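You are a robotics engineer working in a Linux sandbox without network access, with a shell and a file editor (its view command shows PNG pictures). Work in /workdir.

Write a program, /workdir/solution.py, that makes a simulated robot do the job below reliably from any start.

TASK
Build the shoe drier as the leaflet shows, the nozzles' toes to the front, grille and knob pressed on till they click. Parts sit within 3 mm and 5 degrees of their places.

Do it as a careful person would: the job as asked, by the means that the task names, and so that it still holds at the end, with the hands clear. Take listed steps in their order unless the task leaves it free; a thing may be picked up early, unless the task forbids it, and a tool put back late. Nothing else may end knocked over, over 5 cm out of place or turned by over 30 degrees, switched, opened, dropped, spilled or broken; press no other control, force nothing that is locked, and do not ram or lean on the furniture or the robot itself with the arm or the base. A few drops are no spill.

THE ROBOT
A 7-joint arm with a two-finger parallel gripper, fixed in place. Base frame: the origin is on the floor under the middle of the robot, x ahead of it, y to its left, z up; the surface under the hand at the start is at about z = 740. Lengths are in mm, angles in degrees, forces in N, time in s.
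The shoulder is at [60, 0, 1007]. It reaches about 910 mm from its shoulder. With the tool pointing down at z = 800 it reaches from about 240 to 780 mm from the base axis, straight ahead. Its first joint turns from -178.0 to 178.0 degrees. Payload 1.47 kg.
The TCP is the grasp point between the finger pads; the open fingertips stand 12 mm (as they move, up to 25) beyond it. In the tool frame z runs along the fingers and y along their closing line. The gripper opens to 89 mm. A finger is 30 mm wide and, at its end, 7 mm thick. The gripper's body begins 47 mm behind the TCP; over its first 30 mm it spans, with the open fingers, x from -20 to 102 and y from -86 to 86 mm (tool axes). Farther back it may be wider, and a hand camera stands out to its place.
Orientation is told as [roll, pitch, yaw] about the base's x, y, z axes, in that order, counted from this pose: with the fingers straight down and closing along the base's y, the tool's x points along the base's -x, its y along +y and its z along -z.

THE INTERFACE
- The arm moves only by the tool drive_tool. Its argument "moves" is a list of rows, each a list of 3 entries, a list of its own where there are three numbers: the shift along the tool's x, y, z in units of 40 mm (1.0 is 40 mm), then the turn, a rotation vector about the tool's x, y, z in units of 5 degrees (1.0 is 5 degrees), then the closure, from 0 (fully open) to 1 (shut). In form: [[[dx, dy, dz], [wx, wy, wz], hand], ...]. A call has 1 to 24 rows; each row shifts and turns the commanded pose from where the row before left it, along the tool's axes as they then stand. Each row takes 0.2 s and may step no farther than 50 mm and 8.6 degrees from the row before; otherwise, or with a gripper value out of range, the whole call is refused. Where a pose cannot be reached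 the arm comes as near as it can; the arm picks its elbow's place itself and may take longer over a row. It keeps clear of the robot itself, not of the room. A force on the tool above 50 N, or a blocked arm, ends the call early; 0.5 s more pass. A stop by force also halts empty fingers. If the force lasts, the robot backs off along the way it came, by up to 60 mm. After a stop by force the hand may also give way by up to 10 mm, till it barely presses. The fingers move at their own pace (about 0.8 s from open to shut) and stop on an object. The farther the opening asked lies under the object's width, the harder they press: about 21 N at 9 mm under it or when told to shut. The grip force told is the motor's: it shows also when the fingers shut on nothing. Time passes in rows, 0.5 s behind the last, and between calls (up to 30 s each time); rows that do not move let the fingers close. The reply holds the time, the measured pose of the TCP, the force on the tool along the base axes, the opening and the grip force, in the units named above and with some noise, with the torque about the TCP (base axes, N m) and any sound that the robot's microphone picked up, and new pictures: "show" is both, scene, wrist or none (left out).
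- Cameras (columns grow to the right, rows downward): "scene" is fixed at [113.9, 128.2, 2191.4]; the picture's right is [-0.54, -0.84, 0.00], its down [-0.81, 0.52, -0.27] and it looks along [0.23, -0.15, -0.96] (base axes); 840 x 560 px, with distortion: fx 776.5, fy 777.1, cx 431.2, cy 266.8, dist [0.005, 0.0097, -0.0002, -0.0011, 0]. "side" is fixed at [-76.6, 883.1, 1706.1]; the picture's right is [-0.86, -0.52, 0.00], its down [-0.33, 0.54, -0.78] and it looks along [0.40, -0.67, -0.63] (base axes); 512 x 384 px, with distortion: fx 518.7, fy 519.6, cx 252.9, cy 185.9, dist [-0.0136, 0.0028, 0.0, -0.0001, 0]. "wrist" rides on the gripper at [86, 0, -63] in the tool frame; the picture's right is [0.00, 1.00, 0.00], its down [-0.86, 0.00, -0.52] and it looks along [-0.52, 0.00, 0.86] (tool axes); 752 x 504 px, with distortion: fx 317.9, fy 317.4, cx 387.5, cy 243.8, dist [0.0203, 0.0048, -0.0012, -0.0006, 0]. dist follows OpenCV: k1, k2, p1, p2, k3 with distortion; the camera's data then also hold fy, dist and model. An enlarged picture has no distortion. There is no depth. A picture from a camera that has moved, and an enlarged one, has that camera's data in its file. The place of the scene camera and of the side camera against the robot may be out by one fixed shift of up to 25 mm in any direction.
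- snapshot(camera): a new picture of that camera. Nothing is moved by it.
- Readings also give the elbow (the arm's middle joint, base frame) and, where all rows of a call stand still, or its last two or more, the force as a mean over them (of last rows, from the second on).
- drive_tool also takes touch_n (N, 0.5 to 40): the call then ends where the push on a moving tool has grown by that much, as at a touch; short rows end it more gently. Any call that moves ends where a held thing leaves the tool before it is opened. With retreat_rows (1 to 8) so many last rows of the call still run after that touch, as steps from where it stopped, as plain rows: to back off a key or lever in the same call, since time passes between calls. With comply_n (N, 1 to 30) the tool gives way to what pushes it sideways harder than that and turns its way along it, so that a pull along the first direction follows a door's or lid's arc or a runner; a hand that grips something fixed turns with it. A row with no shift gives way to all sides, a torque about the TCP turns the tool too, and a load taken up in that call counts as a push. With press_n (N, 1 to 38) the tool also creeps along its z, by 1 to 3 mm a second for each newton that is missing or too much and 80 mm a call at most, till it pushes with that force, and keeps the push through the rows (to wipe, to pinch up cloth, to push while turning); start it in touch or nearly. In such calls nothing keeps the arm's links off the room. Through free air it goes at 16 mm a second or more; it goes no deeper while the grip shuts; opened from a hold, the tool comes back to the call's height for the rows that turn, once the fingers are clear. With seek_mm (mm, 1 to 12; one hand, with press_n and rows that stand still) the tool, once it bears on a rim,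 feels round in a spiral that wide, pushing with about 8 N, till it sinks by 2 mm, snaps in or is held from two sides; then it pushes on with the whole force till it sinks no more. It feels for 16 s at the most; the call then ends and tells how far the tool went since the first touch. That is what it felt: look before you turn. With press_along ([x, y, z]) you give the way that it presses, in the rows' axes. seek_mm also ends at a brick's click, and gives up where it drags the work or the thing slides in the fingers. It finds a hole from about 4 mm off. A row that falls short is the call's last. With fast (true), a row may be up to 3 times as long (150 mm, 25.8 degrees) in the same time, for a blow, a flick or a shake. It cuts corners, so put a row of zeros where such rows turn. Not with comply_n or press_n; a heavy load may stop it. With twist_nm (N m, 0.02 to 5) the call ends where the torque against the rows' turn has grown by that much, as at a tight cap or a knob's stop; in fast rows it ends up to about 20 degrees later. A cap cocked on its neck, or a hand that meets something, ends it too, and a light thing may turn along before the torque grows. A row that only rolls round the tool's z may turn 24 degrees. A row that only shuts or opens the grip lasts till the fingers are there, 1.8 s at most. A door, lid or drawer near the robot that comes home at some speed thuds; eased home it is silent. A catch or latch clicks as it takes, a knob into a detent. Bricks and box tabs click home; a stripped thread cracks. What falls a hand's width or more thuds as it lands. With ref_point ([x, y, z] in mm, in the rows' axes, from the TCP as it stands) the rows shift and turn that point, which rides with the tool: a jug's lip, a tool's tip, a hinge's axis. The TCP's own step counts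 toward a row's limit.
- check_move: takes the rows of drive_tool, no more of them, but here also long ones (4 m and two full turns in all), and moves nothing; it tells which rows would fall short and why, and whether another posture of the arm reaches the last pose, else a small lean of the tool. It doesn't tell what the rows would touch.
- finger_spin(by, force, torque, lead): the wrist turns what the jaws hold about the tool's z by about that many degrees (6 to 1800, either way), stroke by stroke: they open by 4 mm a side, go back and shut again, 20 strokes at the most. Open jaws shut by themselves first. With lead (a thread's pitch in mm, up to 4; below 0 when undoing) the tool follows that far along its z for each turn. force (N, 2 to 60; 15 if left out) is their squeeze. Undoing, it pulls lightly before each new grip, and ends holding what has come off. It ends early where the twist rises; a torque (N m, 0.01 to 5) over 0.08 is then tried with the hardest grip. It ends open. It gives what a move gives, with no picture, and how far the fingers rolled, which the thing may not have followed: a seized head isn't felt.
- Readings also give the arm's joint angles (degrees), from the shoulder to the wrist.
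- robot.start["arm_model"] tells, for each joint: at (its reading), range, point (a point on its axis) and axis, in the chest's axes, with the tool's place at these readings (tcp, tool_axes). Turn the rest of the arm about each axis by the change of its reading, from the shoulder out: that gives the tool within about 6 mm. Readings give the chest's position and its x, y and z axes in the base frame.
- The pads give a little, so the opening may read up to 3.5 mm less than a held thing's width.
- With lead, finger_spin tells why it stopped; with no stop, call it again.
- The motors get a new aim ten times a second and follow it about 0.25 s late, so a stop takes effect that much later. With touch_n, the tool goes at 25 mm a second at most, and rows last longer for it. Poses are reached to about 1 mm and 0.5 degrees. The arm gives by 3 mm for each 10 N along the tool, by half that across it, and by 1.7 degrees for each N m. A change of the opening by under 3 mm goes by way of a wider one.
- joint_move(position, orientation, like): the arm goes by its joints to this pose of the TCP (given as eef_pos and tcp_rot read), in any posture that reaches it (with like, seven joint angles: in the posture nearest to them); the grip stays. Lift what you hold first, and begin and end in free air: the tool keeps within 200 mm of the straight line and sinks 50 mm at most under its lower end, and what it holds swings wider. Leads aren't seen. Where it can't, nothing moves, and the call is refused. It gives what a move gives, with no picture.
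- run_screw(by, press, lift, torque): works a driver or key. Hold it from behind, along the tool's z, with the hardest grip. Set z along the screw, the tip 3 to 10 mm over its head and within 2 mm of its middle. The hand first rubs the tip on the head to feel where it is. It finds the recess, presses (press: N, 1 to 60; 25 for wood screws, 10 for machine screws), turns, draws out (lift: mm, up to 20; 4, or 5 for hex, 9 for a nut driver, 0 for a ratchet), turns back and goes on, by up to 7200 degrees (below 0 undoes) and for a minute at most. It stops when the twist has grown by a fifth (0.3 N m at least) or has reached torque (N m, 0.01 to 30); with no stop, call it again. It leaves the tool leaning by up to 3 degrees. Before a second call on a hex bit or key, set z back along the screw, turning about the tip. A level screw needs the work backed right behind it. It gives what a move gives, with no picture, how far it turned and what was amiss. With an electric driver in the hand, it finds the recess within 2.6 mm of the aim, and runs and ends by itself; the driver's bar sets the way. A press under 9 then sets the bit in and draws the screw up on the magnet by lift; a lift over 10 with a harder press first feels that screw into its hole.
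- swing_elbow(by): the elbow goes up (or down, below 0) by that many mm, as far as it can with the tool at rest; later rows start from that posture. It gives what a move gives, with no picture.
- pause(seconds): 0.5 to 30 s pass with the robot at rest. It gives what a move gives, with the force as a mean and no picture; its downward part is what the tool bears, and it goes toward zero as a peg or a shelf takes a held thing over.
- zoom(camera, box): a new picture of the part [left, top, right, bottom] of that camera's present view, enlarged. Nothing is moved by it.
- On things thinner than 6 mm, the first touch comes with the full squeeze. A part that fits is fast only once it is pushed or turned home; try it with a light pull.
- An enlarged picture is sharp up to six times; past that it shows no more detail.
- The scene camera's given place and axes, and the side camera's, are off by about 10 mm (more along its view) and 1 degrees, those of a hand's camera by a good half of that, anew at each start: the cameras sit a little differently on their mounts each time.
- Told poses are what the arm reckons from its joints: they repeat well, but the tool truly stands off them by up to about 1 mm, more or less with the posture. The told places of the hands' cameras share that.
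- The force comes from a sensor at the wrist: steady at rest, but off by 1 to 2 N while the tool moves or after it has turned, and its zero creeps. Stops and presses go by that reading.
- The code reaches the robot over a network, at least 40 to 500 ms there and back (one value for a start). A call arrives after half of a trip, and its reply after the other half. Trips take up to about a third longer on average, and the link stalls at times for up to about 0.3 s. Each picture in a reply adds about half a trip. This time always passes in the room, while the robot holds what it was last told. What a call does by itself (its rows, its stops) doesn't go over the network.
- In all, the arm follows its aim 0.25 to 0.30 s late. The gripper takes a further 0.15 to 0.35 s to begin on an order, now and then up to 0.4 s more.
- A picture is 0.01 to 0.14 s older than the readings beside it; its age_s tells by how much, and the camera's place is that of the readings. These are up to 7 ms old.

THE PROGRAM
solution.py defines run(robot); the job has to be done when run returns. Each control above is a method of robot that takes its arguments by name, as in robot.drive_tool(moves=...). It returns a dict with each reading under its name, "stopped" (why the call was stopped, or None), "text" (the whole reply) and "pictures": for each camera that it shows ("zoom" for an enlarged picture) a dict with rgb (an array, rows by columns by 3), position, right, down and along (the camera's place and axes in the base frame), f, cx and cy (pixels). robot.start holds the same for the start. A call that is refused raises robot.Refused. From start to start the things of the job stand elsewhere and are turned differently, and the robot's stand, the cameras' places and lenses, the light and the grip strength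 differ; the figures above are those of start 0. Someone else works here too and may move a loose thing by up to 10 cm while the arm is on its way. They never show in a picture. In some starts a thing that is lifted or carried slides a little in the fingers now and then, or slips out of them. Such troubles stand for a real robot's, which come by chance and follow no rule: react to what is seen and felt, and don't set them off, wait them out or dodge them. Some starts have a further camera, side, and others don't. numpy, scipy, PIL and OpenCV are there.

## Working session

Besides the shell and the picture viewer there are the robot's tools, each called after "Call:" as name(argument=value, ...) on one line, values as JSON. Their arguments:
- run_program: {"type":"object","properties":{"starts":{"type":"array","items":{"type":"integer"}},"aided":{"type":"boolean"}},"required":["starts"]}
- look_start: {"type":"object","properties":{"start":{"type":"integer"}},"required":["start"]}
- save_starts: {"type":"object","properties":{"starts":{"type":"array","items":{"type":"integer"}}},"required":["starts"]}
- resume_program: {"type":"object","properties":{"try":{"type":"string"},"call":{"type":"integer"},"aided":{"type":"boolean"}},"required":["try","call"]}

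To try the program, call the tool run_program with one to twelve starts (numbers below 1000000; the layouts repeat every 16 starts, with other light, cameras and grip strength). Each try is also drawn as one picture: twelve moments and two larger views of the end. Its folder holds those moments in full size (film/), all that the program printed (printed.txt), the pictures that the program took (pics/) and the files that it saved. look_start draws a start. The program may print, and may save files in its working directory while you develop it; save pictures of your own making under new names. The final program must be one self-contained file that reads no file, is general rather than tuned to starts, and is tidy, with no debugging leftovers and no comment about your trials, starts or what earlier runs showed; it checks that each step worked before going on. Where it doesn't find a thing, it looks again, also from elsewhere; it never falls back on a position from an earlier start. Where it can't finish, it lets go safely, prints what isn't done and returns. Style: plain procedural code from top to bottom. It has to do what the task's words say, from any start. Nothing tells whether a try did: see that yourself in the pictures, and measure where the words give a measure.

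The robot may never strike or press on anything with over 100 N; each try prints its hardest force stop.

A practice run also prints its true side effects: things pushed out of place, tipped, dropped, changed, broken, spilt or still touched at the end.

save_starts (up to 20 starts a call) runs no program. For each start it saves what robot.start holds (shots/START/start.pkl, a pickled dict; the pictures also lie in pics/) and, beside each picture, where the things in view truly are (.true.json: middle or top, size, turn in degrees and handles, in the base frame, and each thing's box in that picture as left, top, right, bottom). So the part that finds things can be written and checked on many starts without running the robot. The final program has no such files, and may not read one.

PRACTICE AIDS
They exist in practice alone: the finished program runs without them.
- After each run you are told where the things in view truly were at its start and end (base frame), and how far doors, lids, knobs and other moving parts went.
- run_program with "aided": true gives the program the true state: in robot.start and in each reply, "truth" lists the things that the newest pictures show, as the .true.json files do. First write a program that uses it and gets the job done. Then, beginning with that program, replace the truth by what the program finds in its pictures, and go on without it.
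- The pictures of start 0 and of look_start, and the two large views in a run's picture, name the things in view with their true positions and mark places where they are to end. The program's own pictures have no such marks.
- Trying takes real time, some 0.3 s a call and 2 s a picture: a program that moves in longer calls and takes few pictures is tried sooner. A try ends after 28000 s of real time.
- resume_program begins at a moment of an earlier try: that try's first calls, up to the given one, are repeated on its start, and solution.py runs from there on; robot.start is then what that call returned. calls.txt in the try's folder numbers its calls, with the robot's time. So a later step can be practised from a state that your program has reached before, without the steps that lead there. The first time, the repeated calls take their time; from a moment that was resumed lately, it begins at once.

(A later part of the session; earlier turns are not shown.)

```bash
cd /workdir && ls -la . src dev runs && cat src/a_geom.py src/b_model.py
```

```text
.:
total 72
drwxr-xr-x  9 agent agent  4096 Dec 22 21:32 .
drwxr-xr-x 22 root  root   4096 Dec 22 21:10 ..
drwxr-xr-x  2 agent agent  4096 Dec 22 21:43 dev
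drwxr-xr-x  2 agent agent  4096 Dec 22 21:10 pics
drwxr-xr-x  9 agent agent  4096 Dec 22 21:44 runs
drwxr-xr-x 38 agent agent  4096 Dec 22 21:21 shots
-rw-r--r--  1 agent agent 34314 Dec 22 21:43 solution.py
drwxr-xr-x  2 agent agent  4096 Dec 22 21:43 src
drwxr-xr-x  3 agent agent  4096 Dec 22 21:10 start0
drwxr-xr-x  2 agent agent  4096 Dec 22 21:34 v

dev:
total 76
drwxr-xr-x 2 agent agent 4096 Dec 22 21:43 .
drwxr-xr-x 9 agent agent 4096 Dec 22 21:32 ..
-rw-r--r-- 1 agent agent  448 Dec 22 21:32 cal.pkl
-rw-r--r-- 1 agent agent  400 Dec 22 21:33 cal2.pkl
-rw-r--r-- 1 agent agent 1238 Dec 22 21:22 e1.py
-rw-r--r-- 1 agent agent 2695 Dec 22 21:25 e2.py
-rw-r--r-- 1 agent agent  958 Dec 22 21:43 e3.py
-rw-r--r-- 1 agent agent 1664 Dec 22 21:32 m1.py
-rw-r--r-- 1 agent agent 2091 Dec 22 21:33 m2.py
-rw-r--r-- 1 agent agent 3180 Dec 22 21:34 m3.py
-rw-r--r-- 1 agent agent 1601 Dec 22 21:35 m4.py
-rw-r--r-- 1 agent agent 1546 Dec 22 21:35 m5.py
-rw-r--r-- 1 agent agent  997 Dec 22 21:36 m6.py
-rw-r--r-- 1 agent agent 2668 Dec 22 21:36 m7.py
-rw-r--r-- 1 agent agent 3116 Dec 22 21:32 meas.py
-rw-r--r-- 1 agent agent  596 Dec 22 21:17 mont.py
-rw-r--r-- 1 agent agent  998 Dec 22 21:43 t1.py
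-rw-r--r-- 1 agent agent 1478 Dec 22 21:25 util.py
-rw-r--r-- 1 agent agent 2522 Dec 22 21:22 xlib.py

runs:
total 36
drwxr-xr-x 9 agent agent 4096 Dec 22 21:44 .
drwxr-xr-x 9 agent agent 4096 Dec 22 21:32 ..
drwxr-xr-x 4 agent agent 4096 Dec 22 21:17 002_start0
drwxr-xr-x 4 agent agent 4096 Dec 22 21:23 004_start18
drwxr-xr-x 4 agent agent 4096 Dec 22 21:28 005_start16
drwxr-xr-x 4 agent agent 4096 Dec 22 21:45 006_start1
drwxr-xr-x 4 agent agent 4096 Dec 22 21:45 006_start15
drwxr-xr-x 4 agent agent 4096 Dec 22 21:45 006_start2
drwxr-xr-x 4 agent agent 4096 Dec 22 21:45 006_start4

src:
total 44
drwxr-xr-x 2 agent agent  4096 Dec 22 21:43 .
drwxr-xr-x 9 agent agent  4096 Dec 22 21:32 ..
-rw-r--r-- 1 agent agent  6834 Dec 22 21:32 a_geom.py
-rw-r--r-- 1 agent agent  3755 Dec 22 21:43 b_model.py
-rw-r--r-- 1 agent agent  7541 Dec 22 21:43 c_arm.py
-rw-r--r-- 1 agent agent 15226 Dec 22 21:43 d_sight.py
"""Build the shoe drier in the leaflet's order, by sight and by touch.

Lengths are in mm, angles in degrees and forces in N; a pose is a 4 x 4 matrix.
"""
import itertools

import cv2
import numpy as np
from numpy.linalg import inv, norm
from scipy import ndimage
from scipy.optimize import least_squares
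from scipy.spatial.transform import Rotation


# ---------------------------------------------------------------- poses

def shift(x, y, z):
    pose = np.eye(4)
    pose[:3, 3] = x, y, z
    return pose


def turn(axes, angles):
    pose = np.eye(4)
    pose[:3, :3] = Rotation.from_euler(axes, angles, degrees=True).as_matrix()
    return pose


def spin(vector):
    pose = np.eye(4)
    pose[:3, :3] = Rotation.from_rotvec(vector, degrees=True).as_matrix()
    return pose


def spin_of(pose):
    return Rotation.from_matrix(pose[..., :3, :3]).as_rotvec(degrees=True)


def moved_to(pose, point):
    return shift(*(point - pose[:3, 3])) @ pose


def apply(pose, points):
    return np.asarray(points, float) @ pose[:3, :3].T + pose[:3, 3]


def unit(vectors):
    return vectors / np.maximum(norm(vectors, axis=-1, keepdims=True), 1e-9)


def heading(vector):
    return np.degrees(np.arctan2(vector[..., 1], vector[..., 0]))


def wrapped(angle):
    return (angle + 180) % 360 - 180


def angle_between(a, b):
    return np.degrees(np.arccos(np.clip(unit(a) @ unit(b), -1, 1)))


def swing(a, b):
    """The shortest turn that takes direction a to direction b."""
    return spin(unit(np.cross(a, b)) * angle_between(a, b))


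def grid(*axes):
    return np.stack(np.meshgrid(*axes, indexing="ij"), -1).astype(float)


# ---------------------------------------------------------------- solids

# A solid's form lists the groups of axes in which it is round.
BOX, ROUND, EGG = ([0], [1], [2]), ([0, 1], [2]), ([0, 1, 2],)


def solid(form, pose, half, bore=0):
    return {"form": form, "pose": pose, "half": np.array(half, float), "bore": bore}


def cylinder(radius, low, high, bore=0, at=(0, 0)):
    return solid(ROUND, shift(*at, (low + high) / 2), (radius, radius, (high - low) / 2), bore)


def block(xs, ys, zs):
    ends = np.array([xs, ys, zs], float)
    return solid(BOX, shift(*ends.mean(1)), np.ptp(ends, axis=1) / 2)


def placed(pose, solids):
    return [dict(body, pose=pose @ body["pose"]) for body in solids]


def local(body, points):
    return (points - body["pose"][:3, 3]) @ body["pose"][:3, :3]


def distance(solids, points, within=1e4):
    """Distance of each point from the nearest solid (negative inside), up to `within`."""
    nearest = np.full(points.shape[:-1], float(within))
    flat = points.reshape(-1, 3)
    low, high = flat.min(0) - within, flat.max(0) + within
    for body in solids:
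        middle, extent = body["pose"][:3, 3], np.abs(body["pose"][:3, :3]) @ body["half"]
        if (middle + extent < low).any() or (middle - extent > high).any():
            continue
        q, half = local(body, points), body["half"]
        if body["form"] == EGG:
            scale = norm(q / half, axis=-1) + 1e-9
            gap = scale * (scale - 1) / (norm(q / half ** 2, axis=-1) + 1e-9)
        else:
            gaps = np.array([norm(q[..., axes], axis=-1) - half[axes[0]] for axes in body["form"]])
            if body["bore"]:
                gaps[0] = np.maximum(gaps[0], body["bore"] - half[0] - gaps[0])
            gap = norm(np.maximum(gaps, 0), axis=0) + np.minimum(gaps.max(0), 0)
        nearest = np.minimum(nearest, gap)
    return nearest


def passage(start, way):
    """Where lines enter and leave the unit ball."""
    a, b = (way * way).sum(-1) + 1e-12, (start * way).sum(-1)
    root = np.sqrt(np.maximum(b * b - a * ((start * start).sum(-1) - 1), 0))
    return (-b - root) / a, (-b + root) / a


def hidden(solids, points, eye):
    """Which of the points the solids hide from the eye."""
    covered = np.zeros(len(points), bool)
    for body in solids:
        start, half = local(body, points), body["half"] - 0.2
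        way = local(body, eye) - start
        spans = np.array([passage(start[:, axes] / half[axes], way[:, axes] / half[axes])
                          for axes in body["form"]])
        first, last = np.maximum(spans[:, 0].max(0), 0), np.minimum(spans[:, 1].min(0), 1)
        through = last > first
        if body["bore"]:
            bore = body["bore"] + 0.2
            enter, leave = passage(start[:, :2] / bore, way[:, :2] / bore)
            through &= (first < enter) | (last > leave)
        covered |= through
    return covered


# An edge is an array of points, each paired with a second one a little farther along it.

def circle(radius, height, at=(0, 0)):
    angles = np.linspace(0, 2 * np.pi, int(np.clip(3 * radius, 6, 48)), endpoint=False)
    angles = angles[:, None] + [0, 0.01]
    return np.stack([at[0] + radius * np.cos(angles), at[1] + radius * np.sin(angles),
                     np.full(angles.shape, height)], -1)


def line(a, b, step=3):
    a, b = np.array(a, float), np.array(b, float)
    count = int(np.clip(norm(b - a) / step, 2, 30))
    along = (np.arange(count)[:, None] + [0.5, 0.55]) / count
    return a + along[..., None] * (b - a)


def edges_of(body, eye):
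    """The creases of a solid, and its contour as seen from the eye."""
    half, eye = body["half"], local(body, eye)
    if body["form"] == BOX:
        corners = np.array(list(itertools.product((-1, 1), repeat=3)))
        edges = [line(a * half, b * half) for a, b in itertools.combinations(corners, 2)
                 if (a != b).sum() == 1]
    elif body["form"] == ROUND:
        edges = [circle(radius, z) for radius in (half[0], body["bore"]) if radius
                 for z in (-half[2], half[2])]
        if norm(eye[:2]) > half[0]:
            aside = np.arccos(half[0] / norm(eye[:2]))
            for angle in np.arctan2(eye[1], eye[0]) + np.array([-aside, aside]):
                x, y = half[0] * np.cos(angle), half[0] * np.sin(angle)
                edges.append(line((x, y, -half[2]), (x, y, half[2])))
    else:
        near = min(1 / norm(eye / half), 0.9)
        rim = circle(20 * np.sqrt(1 - near ** 2), 20 * near) / 20
        edges = [apply(swing(np.array([0, 0, 1.0]), eye / half), rim) * half]
    return apply(body["pose"], np.concatenate(edges))


def skin(solids, step):
    """Points spread over the surfaces of the solids."""
    points = []
    for body in solids:
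        cube = grid(*[np.linspace(-1, 1, int(np.ceil(2 * half / step)) + 1) for half in body["half"]])
        cube = cube[np.abs(cube).max(-1) == 1]
        for axes in body["form"]:
            cube[:, axes] = unit(cube[:, axes]) * np.abs(cube[:, axes]).max(1, keepdims=True)
        cube *= body["half"]
        points.append(apply(body["pose"], cube[norm(cube[:, :2], axis=1) >= body["bore"]]))
    return np.concatenate(points)


# ---------------------------------------------------------------- the kit and the bench

UP = np.array([0, 0, 1.0])

# A part's frame lies in the middle of its foot with z up; a nozzle's toe points along x.
# The base's frame has x to its back and y to its left.
HEAD = shift(12, 0, 49.3) @ turn("y", -21.2)
HEAD_HALF = np.array([38, 18.9, 13.5])
RIBS = [np.array([x + side, y, 1.0 + HEAD_HALF[2] * np.sqrt(1 - (x / 38) ** 2 - (y / 19) ** 2)])
        for x in (-12.7, -4.2, 4.1, 12.4, 20.8) for side in (-1.2, 1.2) for y in (-4, 0, 4)]
SPIGOTS = [(x, y) for x in (45, -45) for y in (110, -110)]
SOCKETS = [(-36, 46), (-36, -46)]
SHAFT, WELL = (-46, 0), (42, 0)

SHAPES = {
    "base": [block((-85, 85), (-150, 150), (0, 45)), cylinder(2.5, 45, 57, at=SHAFT)]
    + [cylinder(20.4, 45, 53, at=at) for at in SPIGOTS]
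    + [cylinder(15.2, 53, 69, at=at) for at in SPIGOTS]
    + [cylinder(14.8, 45, 59, 11.5, at) for at in SOCKETS]
    + [block((18.5, 65.5), (side * 32, side * 34.5), (45, 51)) for side in (-1, 1)]
    + [block((42 + side * 21, 42 + side * 23.5), (-32, 32), (45, 51)) for side in (-1, 1)],
    "filter": [block((-20, 20), (-31, 31), (0, 18))],
    "grille": [block((-27.1, 27.1), (-38.1, 38.1), (0, 24))],
    "cartridge": [cylinder(11, 0, 44)],
    "knob": [cylinder(14.7, 0, 17.5)],
    "collar": [cylinder(27, 0, 16, 21)],
    "air tube": [cylinder(18, 0, 85, 15.85)],
    "riser": [cylinder(18, 15, 65, 15.85), cylinder(15.2, 0, 15, 13)],
    "nozzle": [cylinder(18, 15, 39), cylinder(15.2, 0, 15), solid(EGG, HEAD, HEAD_HALF)],
}

# Edges that show on a part besides those of its solids.
MARKS = {
    "base": [circle(12, 71, at) for at in SPIGOTS] + [circle(11.4, 59, at) for at in SOCKETS],
    "filter": [line((-16, y, 18.1), (16, y, 18.1), 10) for y in np.arange(-27, 28, 2)],
    "grille": [line((-23, y, 24), (23, y, 24), 10) for y in np.linspace(-34.6, 34.6, 20)],
    "cartridge": [circle(1.3, 44.1, at) for at in
                  [(0, 0)]],
    "nozzle": [apply(HEAD, [[point, point + (0, 0.1, 0)] for point in RIBS])],
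}

# The bench, in the frame of the base as it stands at first.
HOLDERS = [(x, y) for x in (-23.5, -138.5) for y in (-225, -335)]
BENCH = ([block((-226, 116), (-409, 409), (-10, 0)),
          block((-254, 530), (-600, 490), (-60, -10)),
          block((-254, 120), (-600, 600), (-60, -10))]
         + [cylinder(21, 0, 16, 16.3, at) for at in HOLDERS])
LEAFLET = shift(146, 40, 0) @ turn("z", 1.5) @ turn("y", -58) @ shift(145, 0, 0)
FURNITURE = [solid(BOX, LEAFLET, (160, 215, 4)), block((122, 560), (484, 1400), (-750, 1200))]


# ---------------------------------------------------------------- the hand

FULL_WIDTH = 89
POINTING_DOWN = np.diag([-1.0, 1, -1, 1])
CAMERA = shift(86, 0, -63) @ turn("y", -31.1) @ turn("z", 90)


def fingertip(width):
    """How far the fingertips stand beyond the TCP; they swing on links 55 mm long."""
    return np.sqrt(55 ** 2 - (width / 2 - 9) ** 2) - 29.7


def finger_solids(width):
    tip, y = fingertip(width), width / 2
    lean = np.degrees(np.arcsin((y - 9) / 55))
    finger = [block((-15.5, 15.5), (y, y + 7), (tip - 40, tip)),
              block((-15.5, 15.5), (y + 2, y + 12), (tip - 40, tip - 17)),
              block((-17, 17), (y + 3, y + 19), (tip - 54, tip - 38)),
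              block((-15, 15), (y + 10, y + 34), (tip - 69, tip - 50)),
              solid(BOX, shift(0, 28, -83) @ turn("x", -lean) @ shift(0, 0, 22), (17, 16, 26))]
    return finger + placed(turn("z", 180), finger)


def body_solids():
    return [block((-20, 20), (-50, 50), (-100, -66)), block((-38, 38), (-50, 50), (-150, -85)),
            solid(BOX, CAMERA @ shift(0, 0, -10), (24, 22, 16)),
            solid(BOX, shift(62, 0, -112) @ turn("y", 42), (8, 12, 45))]
```

```bash
cd /workdir && cat src/c_arm.py src/d_sight.py
```

```text
# ---------------------------------------------------------------- the arm

WRIST_REACH = 640


def arm_at(cell, joints):
    """The joints' points and axes and the tool's pose, for each row of joint angles."""
    model, count = cell["arm"], len(joints)
    frame = np.tile(cell["chest"], (count, 1, 1))
    points, axes = np.zeros((2, count, 7, 3))
    for i in range(7):
        point, axis = np.array(model["point"][i]), unit(np.array(model["axis"][i]))
        points[:, i] = frame[:, :3, :3] @ point + frame[:, :3, 3]
        axes[:, i] = frame[:, :3, :3] @ axis
        step = np.tile(np.eye(4), (count, 1, 1))
        step[:, :3, :3] = Rotation.from_rotvec(
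            np.outer(joints[:, i] - model["at"][i], axis), degrees=True).as_matrix()
        step[:, :3, 3] = point - step[:, :3, :3] @ point
        frame = frame @ step
    tool = shift(*model["tcp"])
    tool[:3, :3] = Rotation.from_matrix(np.transpose(model["tool_axes"])).as_matrix()
    return points, axes, frame @ tool


def postures(cell, poses):
    """Elbow-up joint angles for each pose, and whether they reach it with some room to spare."""
    poses = np.array(poses)
    shoulder = apply(cell["chest"], cell["arm"]["point"][0])
    low, high = np.transpose(cell["arm"]["range"])
    along, across = poses[:, :3, 2], poses[:, :3, 0]
    level = across + (along - UP) * across[:, 2:] / np.maximum(1 - along[:, 2:], 0.1)
    joints = np.tile([0, 10, 0, 100, 0, 70, 0.0], (len(poses), 1))
    joints[:, 0] = heading(poses[:, :3, 3] - 200 * along - shoulder)
    joints[:, 6] = wrapped(joints[:, 0] - heading(level))
    for _ in range(18):
        points, axes, tool = arm_at(cell, joints)
        twist = np.radians(spin_of(poses[:, :3, :3] @ tool[:, :3, :3].transpose(0, 2, 1)))
        miss = np.hstack([poses[:, :3, 3] - tool[:, :3, 3], 200 * twist])
        rates = np.concatenate([np.cross(axes, tool[:, None, :3, 3] - points), 200 * axes], -1)
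        step = (rates @ np.linalg.solve(rates.transpose(0, 2, 1) @ rates + 100 * np.eye(6),
                                        miss[..., None]))[..., 0]
        joints += np.degrees(step) / np.maximum(np.abs(step).max(1, keepdims=True) / 0.3, 1)
    wrist = points[:, 5] - shoulder
    reached = ((norm(miss, axis=1) < 1) & (joints > low + 3).all(1) & (joints < high - 3).all(1)
               & (np.abs(joints[:, 6]) < 155) & (np.abs(joints[:, 2]) < 70) & (joints[:, 1] > -50)
               & (norm(wrist, axis=1) < WRIST_REACH) & (norm(wrist[:, :2], axis=1) > 140))
    return joints, reached


def arm_balls(cell, joints):
    """Centres of balls, 50 mm in radius, that cover the forearm and the wrist."""
    points, axes, tool = arm_at(cell, np.atleast_2d(joints))
    balls = [tool[:, :3, 3] - back * tool[:, :3, 2] for back in (180, 220, 250)]
    balls += [points[:, 5] - back * axes[:, 4] + side * axes[:, 5]
              for back in (0, 60, 120) for side in (-45, 0, 45)]
    balls += [points[:, 5] - back * axes[:, 4] for back in (180, 240, 300)]
    return np.stack(balls, 1)


def obstacles(cell, but=None):
    solids = placed(cell["bench"], BENCH + FURNITURE) + placed(cell["base"], SHAPES["base"])
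    for part in cell["parts"]:
        if part is not but and part is not cell["held"]:
            solids += placed(part["pose"], SHAPES[part["kind"]])
    return solids


def swept(poses, points):
    poses = np.array(poses)
    return points @ poses[:, :3, :3].transpose(0, 2, 1) + poses[:, None, :3, 3]


def note(cell, reply):
    cell["reply"] = reply
    cell["tool"] = shift(*reply["eef_pos"]) @ turn("xyz", reply["tcp_rot"]) @ POINTING_DOWN
    cell["clicked"] |= "click" in reply["text"].lower()
    return reply


def between(a, b, share):
    pose = a @ spin(share * spin_of(inv(a) @ b))
    return moved_to(pose, a[:3, 3] + share * (b[:3, 3] - a[:3, 3]))


def drive(cell, poses, step=40, **options):
    """Move through the poses. True if the tool got to the last of them."""
    track = [cell["tool"]]
    for pose in poses:
        start = track[-1]
        change = inv(start) @ pose
        count = int(max(norm(change[:3, 3]) / step, norm(spin_of(change)) / 8)) + 1
        track += [between(start, pose, (i + 1) / count) for i in range(count)]
    # A short last row brings the tool in gently and exactly.
    last = norm(track[-1][:3, 3] - track[-2][:3, 3])
    if last > 6:
        track.insert(-1, between(track[-2], track[-1], 1 - 2.5 / last))
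    closure = 1 - cell["width"] / FULL_WIDTH
    changes = [inv(a) @ b for a, b in zip(track, track[1:])]
    rows = [[(c[:3, 3] / 40).tolist(), (spin_of(c) / 5).tolist(), closure] for c in changes]
    for first in range(0, len(rows), 24):
        if note(cell, cell["robot"].drive_tool(moves=rows[first:first + 24], **options))["stopped"]:
            return False
        miss = inv(cell["tool"]) @ track[min(first + 24, len(rows))]
        if norm(miss[:3, 3]) > 6 or norm(spin_of(miss)) > 4:
            return False
    return True


def stand(cell, rows=1, **options):
    row = [[0, 0, 0], [0, 0, 0], 1 - cell["width"] / FULL_WIDTH]
    return note(cell, cell["robot"].drive_tool(moves=[row] * rows, **options))


def set_width(cell, width):
    cell["width"] = float(np.clip(width, 0, FULL_WIDTH))
    return stand(cell)["width"]


def raised(cell, pose, height):
    """The pose lifted to a height, and drawn in as far as the arm needs to reach it."""
    pose = shift(0, 0, max(height - pose[2, 3], 0)) @ pose
    outward = unit(pose[:3, 3] * (1, 1, 0)) * np.sign(norm(pose[:2, 3]) - 480)
    options = [shift(*(-back * outward)) @ pose for back in range(0, 200, 20)]
    joints, reached = postures(cell, options)
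    return options[reached.argmax()], joints[reached.argmax()]


def route(cell, goal):
    """The lowest way to the goal that passes well over everything, or None."""
    outline = skin(finger_solids(cell["width"]) + body_solids(), 14)
    if cell["held"]:
        outline = np.vstack([outline, apply(cell["grip"], skin(SHAPES[cell["held"]["kind"]], 10))])
    solids, start = obstacles(cell), cell["tool"]
    room = distance(solids, swept([start, goal], outline), 30).min(1)
    for level in range(105, 420, 25):
        ends = []
        for pose in (start, goal):
            hang = pose[2, 3] - apply(pose, outline)[:, 2].min()
            ends.append(raised(cell, pose, cell["bench"][2, 3] + level + hang))
        (up, first), (over, last) = ends
        joints = np.linspace(first, last, 25)
        arc = arm_at(cell, joints)[2]
        legs = [[between(a, b, share) for share in np.linspace(0, 1, 9)]
                for a, b in ((start, up), (goal, over))]
        if (all(distance(solids, swept(leg, outline), 30).min() > min(gap - 2, 6)
                for leg, gap in zip(legs, room))
                and distance(solids, swept(arc, outline), 30).min() > 18
                and distance(solids, arm_balls(cell, joints), 80).min() > 60):
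            changes = inv(arc[:-1]) @ arc[1:]
            rows = np.maximum(norm(changes[:, :3, 3], axis=1) / 37, norm(spin_of(changes), axis=1) / 7.5)
            rows = np.append(0, np.cumsum(rows))
            shares = np.interp(np.linspace(0, rows[-1], int(rows[-1]) + 2), rows, np.linspace(0, 1, 25))
            arc = arm_at(cell, first + np.outer(shares, last - first))[2]
            return [up, *arc[1:-1], over, goal]
    return None


def travel(cell, goal):
    way = route(cell, goal)
    if way is None:
        return False
    way = [a for a, b in zip(way, way[1:]) if not np.allclose(a, b)] + [goal]
    return drive(cell, way)


# ---------------------------------------------------------------- pictures

BINS = 12


def project(view, points):
    """Pixels of points; those behind the camera fall far outside the picture."""
    q = local(view, points)
    return view["centre"] + view["f"] * q[..., :2] / np.maximum(q[..., 2:], 1)


def in_picture(view, pixels, border=3):
    return ((pixels >= border) & (pixels < np.array(view["image"].shape[1::-1]) - 1 - border)).all(-1)


def pixel_index(view, pixels):
    rows, columns = view["image"].shape[:2]
    return (np.clip(pixels[..., 1] + 0.5, 0, rows - 1).astype(int),
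            np.clip(pixels[..., 0] + 0.5, 0, columns - 1).astype(int))


def take_view(cell, point=None, radius=None):
    """A picture from the hand: all that it sees, or enlarged round a point."""
    lens = cell["robot"].start["pictures"]["wrist"]
    size = np.array(lens["rgb"].shape[1::-1])
    middle, half = size / 2, size / 2
    if point is not None:
        q = apply(inv(cell["tool"] @ CAMERA), point)
        half = size * np.clip(lens["f"] * radius / max(q[2], 1) / size[1], 0.1, 0.5)
        middle = np.clip([lens["cx"], lens["cy"]] + lens["f"] * q[:2] / max(q[2], 1), half, size - half)
    box = np.round([*(middle - half), *(middle + half)]).astype(int).tolist()
    picture = cell["robot"].zoom(camera="wrist", box=box)["pictures"]["zoom"]
    return as_view(cell, picture, cell["reply"]["width"])


def as_view(cell, picture, width):
    told = shift(*picture["position"])
    told[:3, :3] = Rotation.from_matrix(
        np.transpose([picture["right"], picture["down"], picture["along"]])).as_matrix()
    image = cv2.GaussianBlur(np.float32(picture["rgb"] / cell["white"]), (0, 0), 0.8)
    slopes = np.array([cv2.Sobel(image, -1, *order) / 8 for order in ((1, 0), (0, 1))])
    slopes = np.take_along_axis(slopes, norm(slopes, axis=0).argmax(-1)[None, ..., None], -1)[..., 0]
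    # The least slope that counts as an edge grows with the grain and the brightness.
    faint = 2.5 * np.percentile(norm(slopes, axis=0), 35) + 0.008 * image.max(-1) + 0.15
    across, down = np.clip(100 * slopes / faint, -20000, 20000).astype(np.int16)
    edge = cv2.Canny(across, down, 100, 180, L2gradient=True) > 0
    facing = np.arctan2(slopes[1], slopes[0]) / np.pi * BINS
    # For each direction, the distance to the nearest edge that faces it, in quarter pixels.
    gaps = []
    for i in range(BINS):
        alike = edge & (np.abs((facing - i + BINS / 2) % BINS - BINS / 2) < 1.3)
        gaps.append(np.minimum(4 * cv2.distanceTransform(np.uint8(~alike), cv2.DIST_L2, 3), 255))
    return {"told": told, "pose": told @ cell["mount"], "f": picture["f"],
            "centre": np.array([picture["cx"], picture["cy"]]) - 0.5,
            "image": image, "faint": faint, "gaps": np.uint8(gaps),
            "fingers": placed(told @ inv(CAMERA), finger_solids(width))}


def viewpoint(cell, target, eye):
    """A tool pose that puts the camera at or near the eye, looking at the target; or None."""
    easy = 430 * unit(target * (1, 1, 0)) + (0, 0, max(eye[2], cell["bench"][2, 3] + 380))
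    outline = skin(finger_solids(FULL_WIDTH) + body_solids(), 20)
    solids = obstacles(cell)
    for share in np.linspace(0, 1, 6):
        at = eye + share * (easy - eye)
        poses = [shift(*at) @ swing(-UP, target - at) @ turn("z", roll) @ POINTING_DOWN @ inv(CAMERA)
                 for roll in range(0, 360, 15)]
        joints, reached = postures(cell, poses)
        reached &= distance(solids, swept(poses, outline), 50).min(1) > 40
        reached &= distance(solids, arm_balls(cell, joints), 100).min(1) > 80
        effort = norm(spin_of(inv(cell["tool"]) @ poses), axis=1) + 0.6 * np.abs(joints[:, 6])
        if reached.any():
            return poses[np.where(reached, effort, np.inf).argmin()]
    return None


def look(cell, target, eye, radius=None):
    """Go and look at the target. Gives a list: the view, if the camera got there."""
    pose = viewpoint(cell, target, eye)
    if pose is None or not travel(cell, pose):
        return []
    return [take_view(cell, target if radius else None, radius)]


# ---------------------------------------------------------------- fitting shapes to pictures

SKINS = {kind: skin(solids, 9) for kind, solids in SHAPES.items()}
HEIGHTS = {kind: points[:, 2].max() for kind, points in SKINS.items()}


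def middle_of(kind, pose):
    return apply(pose, (0, 0, HEIGHTS[kind] / 2))


def nudged(pose, pivot, change):
    """The pose after a shift and a turn (six numbers) in the pivot's frame."""
    return pivot @ shift(*change[:3]) @ spin(change[3:]) @ inv(pivot) @ pose


def pixel_rates(view, points, pivot):
    """How the points' pixels move with each of the six numbers of a nudge."""
    axes = pivot[:3, :3].T[:, None]
    moves = np.concatenate([np.broadcast_to(axes, (3, len(points), 3)),
                            np.radians(np.cross(axes, points - pivot[:3, 3]))])
    return (project(view, points + 0.01 * moves) - project(view, points)) / 0.01


def visible_edges(kind, pose, view, others=()):
    """Points on the edges that the view should show, with their pixels and normals."""
    solids, eye = placed(pose, SHAPES[kind]), view["pose"][:3, 3]
    edges = [apply(pose, np.concatenate(MARKS[kind]))] if kind in MARKS else []
    if kind != "base":
        edges += [edges_of(body, eye) for body in solids]
    edges = np.concatenate(edges)
    pixels = project(view, edges)
    keep = in_picture(view, pixels[:, 0]) & ~hidden([*solids, *others], edges[:, 0], eye)
    normals = unit(pixels[keep, 1] - pixels[keep, 0]) @ [[0, 1], [-1, 0]]
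    return edges[keep, 0], pixels[keep, 0], normals


def in_the_way(kind, pose, view, others):
    """The fingers and other solids that come near the line of sight to a part."""
    sight = np.linspace(middle_of(kind, pose), view["pose"][:3, 3], 30)
    size = norm(np.ptp(SKINS[kind], axis=0)) / 2 + 10
    return [body for body in view["fingers"] + list(others) if distance([body], sight, size).min() < size]


def edge_gaps(view, pixels, normals):
    """Distance in pixels to the nearest edge that runs the same way."""
    facing = np.round(heading(normals) / 180 * BINS).astype(int) % BINS
    return view["gaps"][(facing, *pixel_index(view, pixels))] / np.float32(4)


def edge_offsets(view, pixels, normals, reach):
    """How far along each normal the likeliest edge lies, and how clear it is (0: there is none)."""
    steps = np.arange(-np.ceil(reach) - 1, np.ceil(reach) + 1.1, 0.5)
    profile = 0
    for aside in (-1.2, 0, 1.2):
        at = pixels + aside * normals @ [[0, 1], [-1, 0]]
        at = np.float32(at[:, None] + steps[:, None] * normals[:, None])
        profile += cv2.remap(view["image"], at, None, cv2.INTER_CUBIC, borderMode=cv2.BORDER_REPLICATE) / 3
    slope = np.abs(profile[:, 2:] - profile[:, :-2]).max(-1) / view["faint"][pixel_index(view, pixels)][:, None]
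    before, peak, after, steps = slope[:, :-2], slope[:, 1:-1], slope[:, 2:], steps[2:-2]
    clear = ((peak >= before) & (peak > after) & (peak > 1)) * peak / (peak + 5)
    best = np.arange(len(pixels)), (clear * np.exp(-(steps / reach) ** 2)).argmax(1)
    fine = 0.25 * (before - after)[best] / np.minimum((before - 2 * peak + after)[best], -1e-6)
    return np.where(clear[best] > 0, steps[best[1]] + fine, 0), clear[best]


def pixels_per_mm(view, point):
    return view["f"] / max(local(view, point)[2], 1)


def search(kind, pose, views, spread, axes=np.eye(4), others=()):
    """The pose, within about `spread` along and about the axes, whose edges lie best on the pictures'."""
    spread, draws = np.array(spread, float), np.random.default_rng(0)
    blockers = [in_the_way(kind, pose, view, others) for view in views]
    for scale in (1, 0.7, 0.45, 0.3, 0.18, 0.1):
        pivot = moved_to(axes, middle_of(kind, pose))
        changes = draws.normal(size=(400, 6)) * spread * scale * draws.uniform(0.2, 1, (400, 1))
        changes[0] = 0
        scores = np.zeros(len(changes))
        for view, solids in zip(views, blockers):
            points, pixels, normals = visible_edges(kind, pose, view, solids)
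            gaps = edge_gaps(view, pixels + np.tensordot(changes, pixel_rates(view, points, pivot), 1), normals)
            slack = max(0.4 * spread[:3].max() * scale * pixels_per_mm(view, pivot[:3, 3]), 1)
            scores += (1 / (1 + (gaps / slack) ** 2)).sum(1)
        pose = nudged(pose, pivot, changes[scores.argmax()])
    return pose


def refine(kind, pose, views, spread, axes=np.eye(4), others=(), reaches=(3, 2, 1.5)):
    """Settle the pose on the nearest edges, to a fraction of a pixel."""
    blockers = [in_the_way(kind, pose, view, others) for view in views]
    stiffness, total = 1 / np.maximum(spread, 1e-4) ** 2, np.zeros(6)
    for reach in reaches:
        pivot = moved_to(axes, middle_of(kind, pose))
        rows = [np.zeros((0, 8))]
        for view, solids in zip(views, blockers):
            points, pixels, normals = visible_edges(kind, pose, view, solids)
            if len(points):
                rates = (pixel_rates(view, points, pivot) * normals).sum(-1).T
                rows.append(np.column_stack([rates, *edge_offsets(view, pixels, normals, reach)]))
        rows = np.concatenate(rows)
        rates, offsets, change = rows[:, :6], rows[:, 6], np.zeros(6)
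        for _ in range(6):
            weighed = rates.T * rows[:, 7] / (1 + (3 * (offsets - rates @ change) / reach) ** 2) ** 1.5
            change = np.linalg.solve(weighed @ rates + np.diag(stiffness), weighed @ offsets - stiffness * total)
        pose, total = nudged(pose, pivot, change), total + change
    return pose


def edge_match(kind, pose, views, others=()):
    """The share of the expected edge points that the views do show, and how many were expected."""
    hits = [np.zeros(0)]
    for view in views:
        _, pixels, normals = visible_edges(kind, pose, view, in_the_way(kind, pose, view, others))
        slack = max(1.2, 0.7 * pixels_per_mm(view, middle_of(kind, pose)))
        hits.append(edge_gaps(view, pixels, normals) <= slack)
    hits = np.concatenate(hits)
    return hits.sum() / max(len(hits), 1), len(hits)


# ---------------------------------------------------------------- the base and the camera's mount

SPIGOT_TOPS = 821


def spot_base(view, level):
    """The base's pose from its six dark openings, with the spigots' tops near that level; or None."""
    xs = np.arange(-600, 600, 3)
    plane = grid(xs + view["pose"][0, 3], xs + view["pose"][1, 3], [level])[:, :, 0]
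    flat = cv2.remap(view["image"].min(-1), np.float32(project(view, plane)), None, cv2.INTER_LINEAR)
    ring = np.abs(norm(grid(range(-7, 8), range(-7, 8)), axis=-1) - 6.5) < 0.5
    around, inside = cv2.erode(flat, np.uint8(ring)), cv2.blur(flat, (3, 3))
    holes = cv2.blur(cv2.dilate(np.maximum(around - inside, 0) / (around + 30), np.ones((4, 4))), (3, 3))
    best = 0, None
    for yaw in range(0, 360, 2):
        offsets = np.round(apply(turn("z", yaw), [(*at, 0) for at in SPIGOTS + SOCKETS])[:, :2] / 3)
        score = sum(np.roll(holes, -offset.astype(int), (0, 1)) for offset in offsets)
        if score.max() > best[0]:
            best = score.max(), shift(*plane.reshape(-1, 3)[score.argmax()] - 71 * UP) @ turn("z", yaw)
    return base_in(view, best[1], (5, 5, 12, 0, 0, 2)) if best[0] > 0.8 else None


def base_in(view, pose, spread):
    for scale in (1, 0.3):
        pose = search("base", pose, [view], np.multiply(spread, scale))
    pose = refine("base", pose, [view], (5, 5, 5, 1, 1, 2), reaches=(4, 3, 2, 1.5))
    share, count = edge_match("base", pose, [view])
    return pose if share > 0.7 and count > 110 else None


def find_base(cell):
    """Look down from over the bench, in one direction after another, till the base shows."""
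    facing = heading(cell["tool"][:3, 3])
    for aside in (0, -35, 35, -70, 70):
        angle = float(wrapped(facing + aside))
        pose = turn("z", angle) @ shift(450, 0, 1130) @ turn("z", 180) @ POINTING_DOWN @ turn("y", 25)
        rpy = Rotation.from_matrix((pose @ POINTING_DOWN)[:3, :3]).as_euler("xyz", degrees=True)
        try:
            note(cell, cell["robot"].joint_move(position=pose[:3, 3].tolist(), orientation=rpy.tolist(),
                                                like=postures(cell, [pose])[0][0].tolist()))
        except cell["robot"].Refused:
            continue
        base = spot_base(take_view(cell), SPIGOT_TOPS)
        if base is not None:
            cell["base"] = cell["bench"] = shift(*base[:3, 3]) @ turn("z", heading(base[:3, 0]))
            return True
    return False


def calibrate(cell):
    """Find the camera's true mount, the colour of the light and the base's exact pose together."""
    target, sightings = apply(cell["base"], (0, 0, 60)), []
    facing = heading(target) + 180
    for yaw, tilt, away in ((0, 31, 330), (60, 5, 300), (120, -5, 310), (0, -5, 270), (-60, 25, 350), (-120, -5, 310)):
        camera = turn("z", facing + yaw) @ POINTING_DOWN @ turn("y", tilt) @ CAMERA
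        pose = moved_to(camera, target - away * camera[:3, 2]) @ inv(CAMERA)
        if travel(cell, raised(cell, pose, 0)[0]):
            view = take_view(cell, target, 150)
            seen = spot_base(view, cell["base"][2, 3] + 71)
            if seen is not None:
                sightings.append((view, seen))
    if len(sightings) < 4:
        return False
    marks = np.concatenate(MARKS["base"])[::6, 0]

    def unpack(values):
        return shift(*values[:3]) @ spin(values[3:6]), cell["base"] @ shift(*values[6:9]) @ turn("z", values[9])

    def misses(values):
        mount, base = unpack(values)
        return np.ravel([project(dict(view, pose=view["told"] @ mount), apply(base, marks))
                         - project(view, apply(seen, marks)) for view, seen in sightings])

    result = least_squares(misses, np.zeros(10), loss="soft_l1", f_scale=0.5)
    if np.median(np.abs(result.fun)) > 0.8:
        return False
    cell["mount"], cell["base"] = unpack(result.x)
    cell["bench"] = cell["base"]
    lid = grid(np.linspace(-8, 8, 3), np.linspace(-120, 120, 25), [45]).reshape(-1, 3)
    shades = np.concatenate([view["image"][pixel_index(view, project(view, apply(seen, lid)))]
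                             for view, seen in sightings]) * cell["white"]
    shades = shades[shades.max(1) <= max(235, np.percentile(shades.max(1), 15))]
    cell["white"] = np.median(shades / shades.mean(1, keepdims=True), axis=0)
    return True


def bench_views(cell):
    views = []
    stops = [(-150, y) for y in (-420, -210, 0, 210, 420)] + [(50, y) for y in (380, 210, 0, -210, -420)]
    for x, y in stops:
        views += look(cell, apply(cell["bench"], (0.7 * x, y, 0)), apply(cell["bench"], (x, y, 380)))
    return views


def new_cell(robot):
    chest = shift(*robot.start["chest position"])
    chest[:3, :3] = Rotation.from_matrix(np.transpose(robot.start["chest axes"])).as_matrix()
    cell = {"robot": robot, "arm": robot.start["arm_model"], "chest": chest, "width": FULL_WIDTH,
            "mount": np.eye(4), "white": np.ones(3), "parts": [], "held": None, "clicked": False}
    note(cell, robot.start)
    return cell
```

```bash
cd /workdir && cat dev/util.py dev/mont.py dev/t1.py dev/e3.py
```

```text
import json, glob, pickle, cv2, numpy as np, sys
from scipy.spatial.transform import Rotation as Rot
sys.path.insert(0,'/workdir/dev')
from mont import mont
np.set_printoptions(precision=2, suppress=True, linewidth=160)
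def load(png):
    d=json.load(open(png[:-4]+'.json'))
    d={k:(np.array(v,float) if isinstance(v,list) else v) for k,v in d.items()}
    d['rgb']=cv2.imread(png)[:,:,::-1].copy(); d['file']=png
    return d
def proj0(d,P):
    R=np.array([d['right'],d['down'],d['along']])
    q=(P-d['position'])@R.T
    x,y=q[...,0]/q[...,2],q[...,1]/q[...,2]
    if 'dist' in d:
        k1,k2,p1,p2,k3=d['dist']; r=x*x+y*y; g=1+k1*r+k2*r*r
        x,y=x*g+2*p1*x*y+p2*(r+2*x*x),y*g+p1*(r+2*y*y)+2*p2*x*y
    return np.stack([d['cx']+d['f']*x,d['cy']+d.get('fy',d['f'])*y],-1)
# mat middle per layout (dev only), from the nozzle holders
OFF={0:(565,-385),1:(465,-235),2:(615,-235),3:(515,-285),4:(636,92),5:(465,-385),6:(515,-285),7:(615,-285),8:(515,-285),9:(515,-335),10:(515,-335),11:(515,-285),12:(515,-285),13:(515,-285),14:(515,-385),15:(565,-285)}
def frame(s):
    s%=16; a=np.radians(45 if s==4 else 0); R=np.array([[np.cos(a),-np.sin(a),0],[np.sin(a),np.cos(a),0],[0,0,1]])
    T=np.eye(4); T[:3,:3]=R; T[:3,3]=np.array([*OFF[s],0])+R@[-15,335,0]; return T
def truth(s):
    th={}
    for f in glob.glob(f'/workdir/shots/{s%16}/pics/*.true.json'):
        for t in json.load(open(f))['things']: th[(t['name'],tuple(t['centre']))]=t
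    return list(th.values())
import sys, cv2, numpy as np
def mont(files, out, cols=2, scale=1.0):
    ims=[cv2.imread(f) if isinstance(f,str) else f for f in files]
    h=max(i.shape[0] for i in ims); w=max(i.shape[1] for i in ims)
    rows=(len(ims)+cols-1)//cols
    M=np.zeros((rows*h,cols*w,3),np.uint8)
    for k,i in enumerate(ims):
        M[(k//cols)*h:(k//cols)*h+i.shape[0],(k%cols)*w:(k%cols)*w+i.shape[1]]=i
    if scale!=1: M=cv2.resize(M,None,fx=scale,fy=scale,interpolation=cv2.INTER_AREA)
    cv2.imwrite(out,M)
if __name__=='__main__':
    mont(sys.argv[4:],sys.argv[1],int(sys.argv[2]),float(sys.argv[3]))
from util import *
import time
for f in sorted(glob.glob('/workdir/src/[a-d]_*.py')): exec(open(f).read())
class R: pass
for s in (0,16,3,19,23,1001,15):
    r=R(); r.start=pickle.load(open(f'/workdir/shots/{s}/start.pkl','rb'))
    cell=new_cell(r); d=dict(r.start['pictures']['wrist'])
    K=np.array([[d['f'],0,d['cx']],[0,d['fy'],d['cy']],[0,0,1]]); K2=K.copy(); K2[1,1]=d['f']
    d['rgb']=cv2.undistort(d['rgb'],K,d['dist'],None,K2)
    t=time.time(); v=as_view(cell,d,89); t1=time.time(); b=spot_base(v,821)
    print(s,None if b is None else (b[:3,3],spin_of(b)),t1-t,time.time()-t1, frame(s)[:3,3])
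    print(arm_at(cell,np.array([r.start['joint angles']]))[2][0][:3,3]-cell['tool'][:3,3])
    if b is not None:
        cell['base']=cell['bench']=b; cell['tool']=shift(450, 0, 1130) @ turn("z", 180) @ POINTING_DOWN @ turn("y", 25)
        p=viewpoint(cell,apply(b,(35,380,0)),apply(b,(50,380,380))); t=time.time(); w=route(cell,p); print(p[:3,3],len(w),time.time()-t, postures(cell,[p]))
import pickle, time
np.set_printoptions(precision=2, suppress=True, linewidth=160)
def zoom_cam(robot, name, P, half):
    d = robot.start['pictures'][name]; H,W = d['rgb'].shape[:2]
    q = np.array([d['right'],d['down'],d['along']]) @ (np.array(P,float)-d['position'])
    u,v = d['cx']+d['f']*q[0]/q[2], d['cy']+d['f']*q[1]/q[2]
    h = d['f']*half/q[2]; w=h*W/H
    u = min(max(u,w),W-w); v=min(max(v,h),H-h)
    return robot.zoom(camera=name, box=[int(u-w), int(v-h), int(u+w), int(v+h)])
def run(robot):
    t0=time.time()
    cell=new_cell(robot)
    print(find_base(cell), cell['base'][:3,3], heading(cell['base'][:3,0]))
    print(calibrate(cell), cell['base'][:3,3], heading(cell['base'][:3,0]), cell['mount'][:3,3], spin_of(cell['mount']), cell['white'])
    V=bench_views(cell); print(len(V), cell['reply']['time'], time.process_time(), t0, time.time())
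    pickle.dump({k:v for k,v in cell.items() if k not in ('robot',)},open('cell.pkl','wb'))
```

```bash
cd /workdir && ls runs/006_start2 runs/006_start2/pics && python3 dev/mont.py v/m.png 3 0.8 $(ls runs/006_start2/pics/*_zoom.png | tail -10) && cat runs/006_start2/pics/$(ls runs/006_start2/pics | grep zoom.json | tail -1)
```

```text
runs/006_start2:
calls.txt
cell.pkl
film
film.png
pics
printed.txt
solution.py

runs/006_start2/pics:
000_scene.json
000_scene.png
000_side.json
000_side.png
000_wrist.json
000_wrist.png
002_zoom.json
002_zoom.png
005_zoom.json
005_zoom.png
007_zoom.json
007_zoom.png
010_zoom.json
010_zoom.png
012_zoom.json
012_zoom.png
015_zoom.json
015_zoom.png
017_zoom.json
017_zoom.png
020_zoom.json
020_zoom.png
022_zoom.json
022_zoom.png
024_zoom.json
024_zoom.png
027_zoom.json
027_zoom.png
029_zoom.json
029_zoom.png
032_zoom.json
032_zoom.png
034_zoom.json
034_zoom.png
036_zoom.json
036_zoom.png
039_zoom.json
039_zoom.png
041_zoom.json
041_zoom.png
{"position": [703.3, -320.6, 1129.8], "right": [-0.0033, -1.0, -0.0058], "down": [-0.999, 0.003, 0.0449], "along": [-0.0448, 0.0059, -0.999], "f": 321.5, "cx": 385.6, "cy": 243.0, "age_s": 0.023}
```

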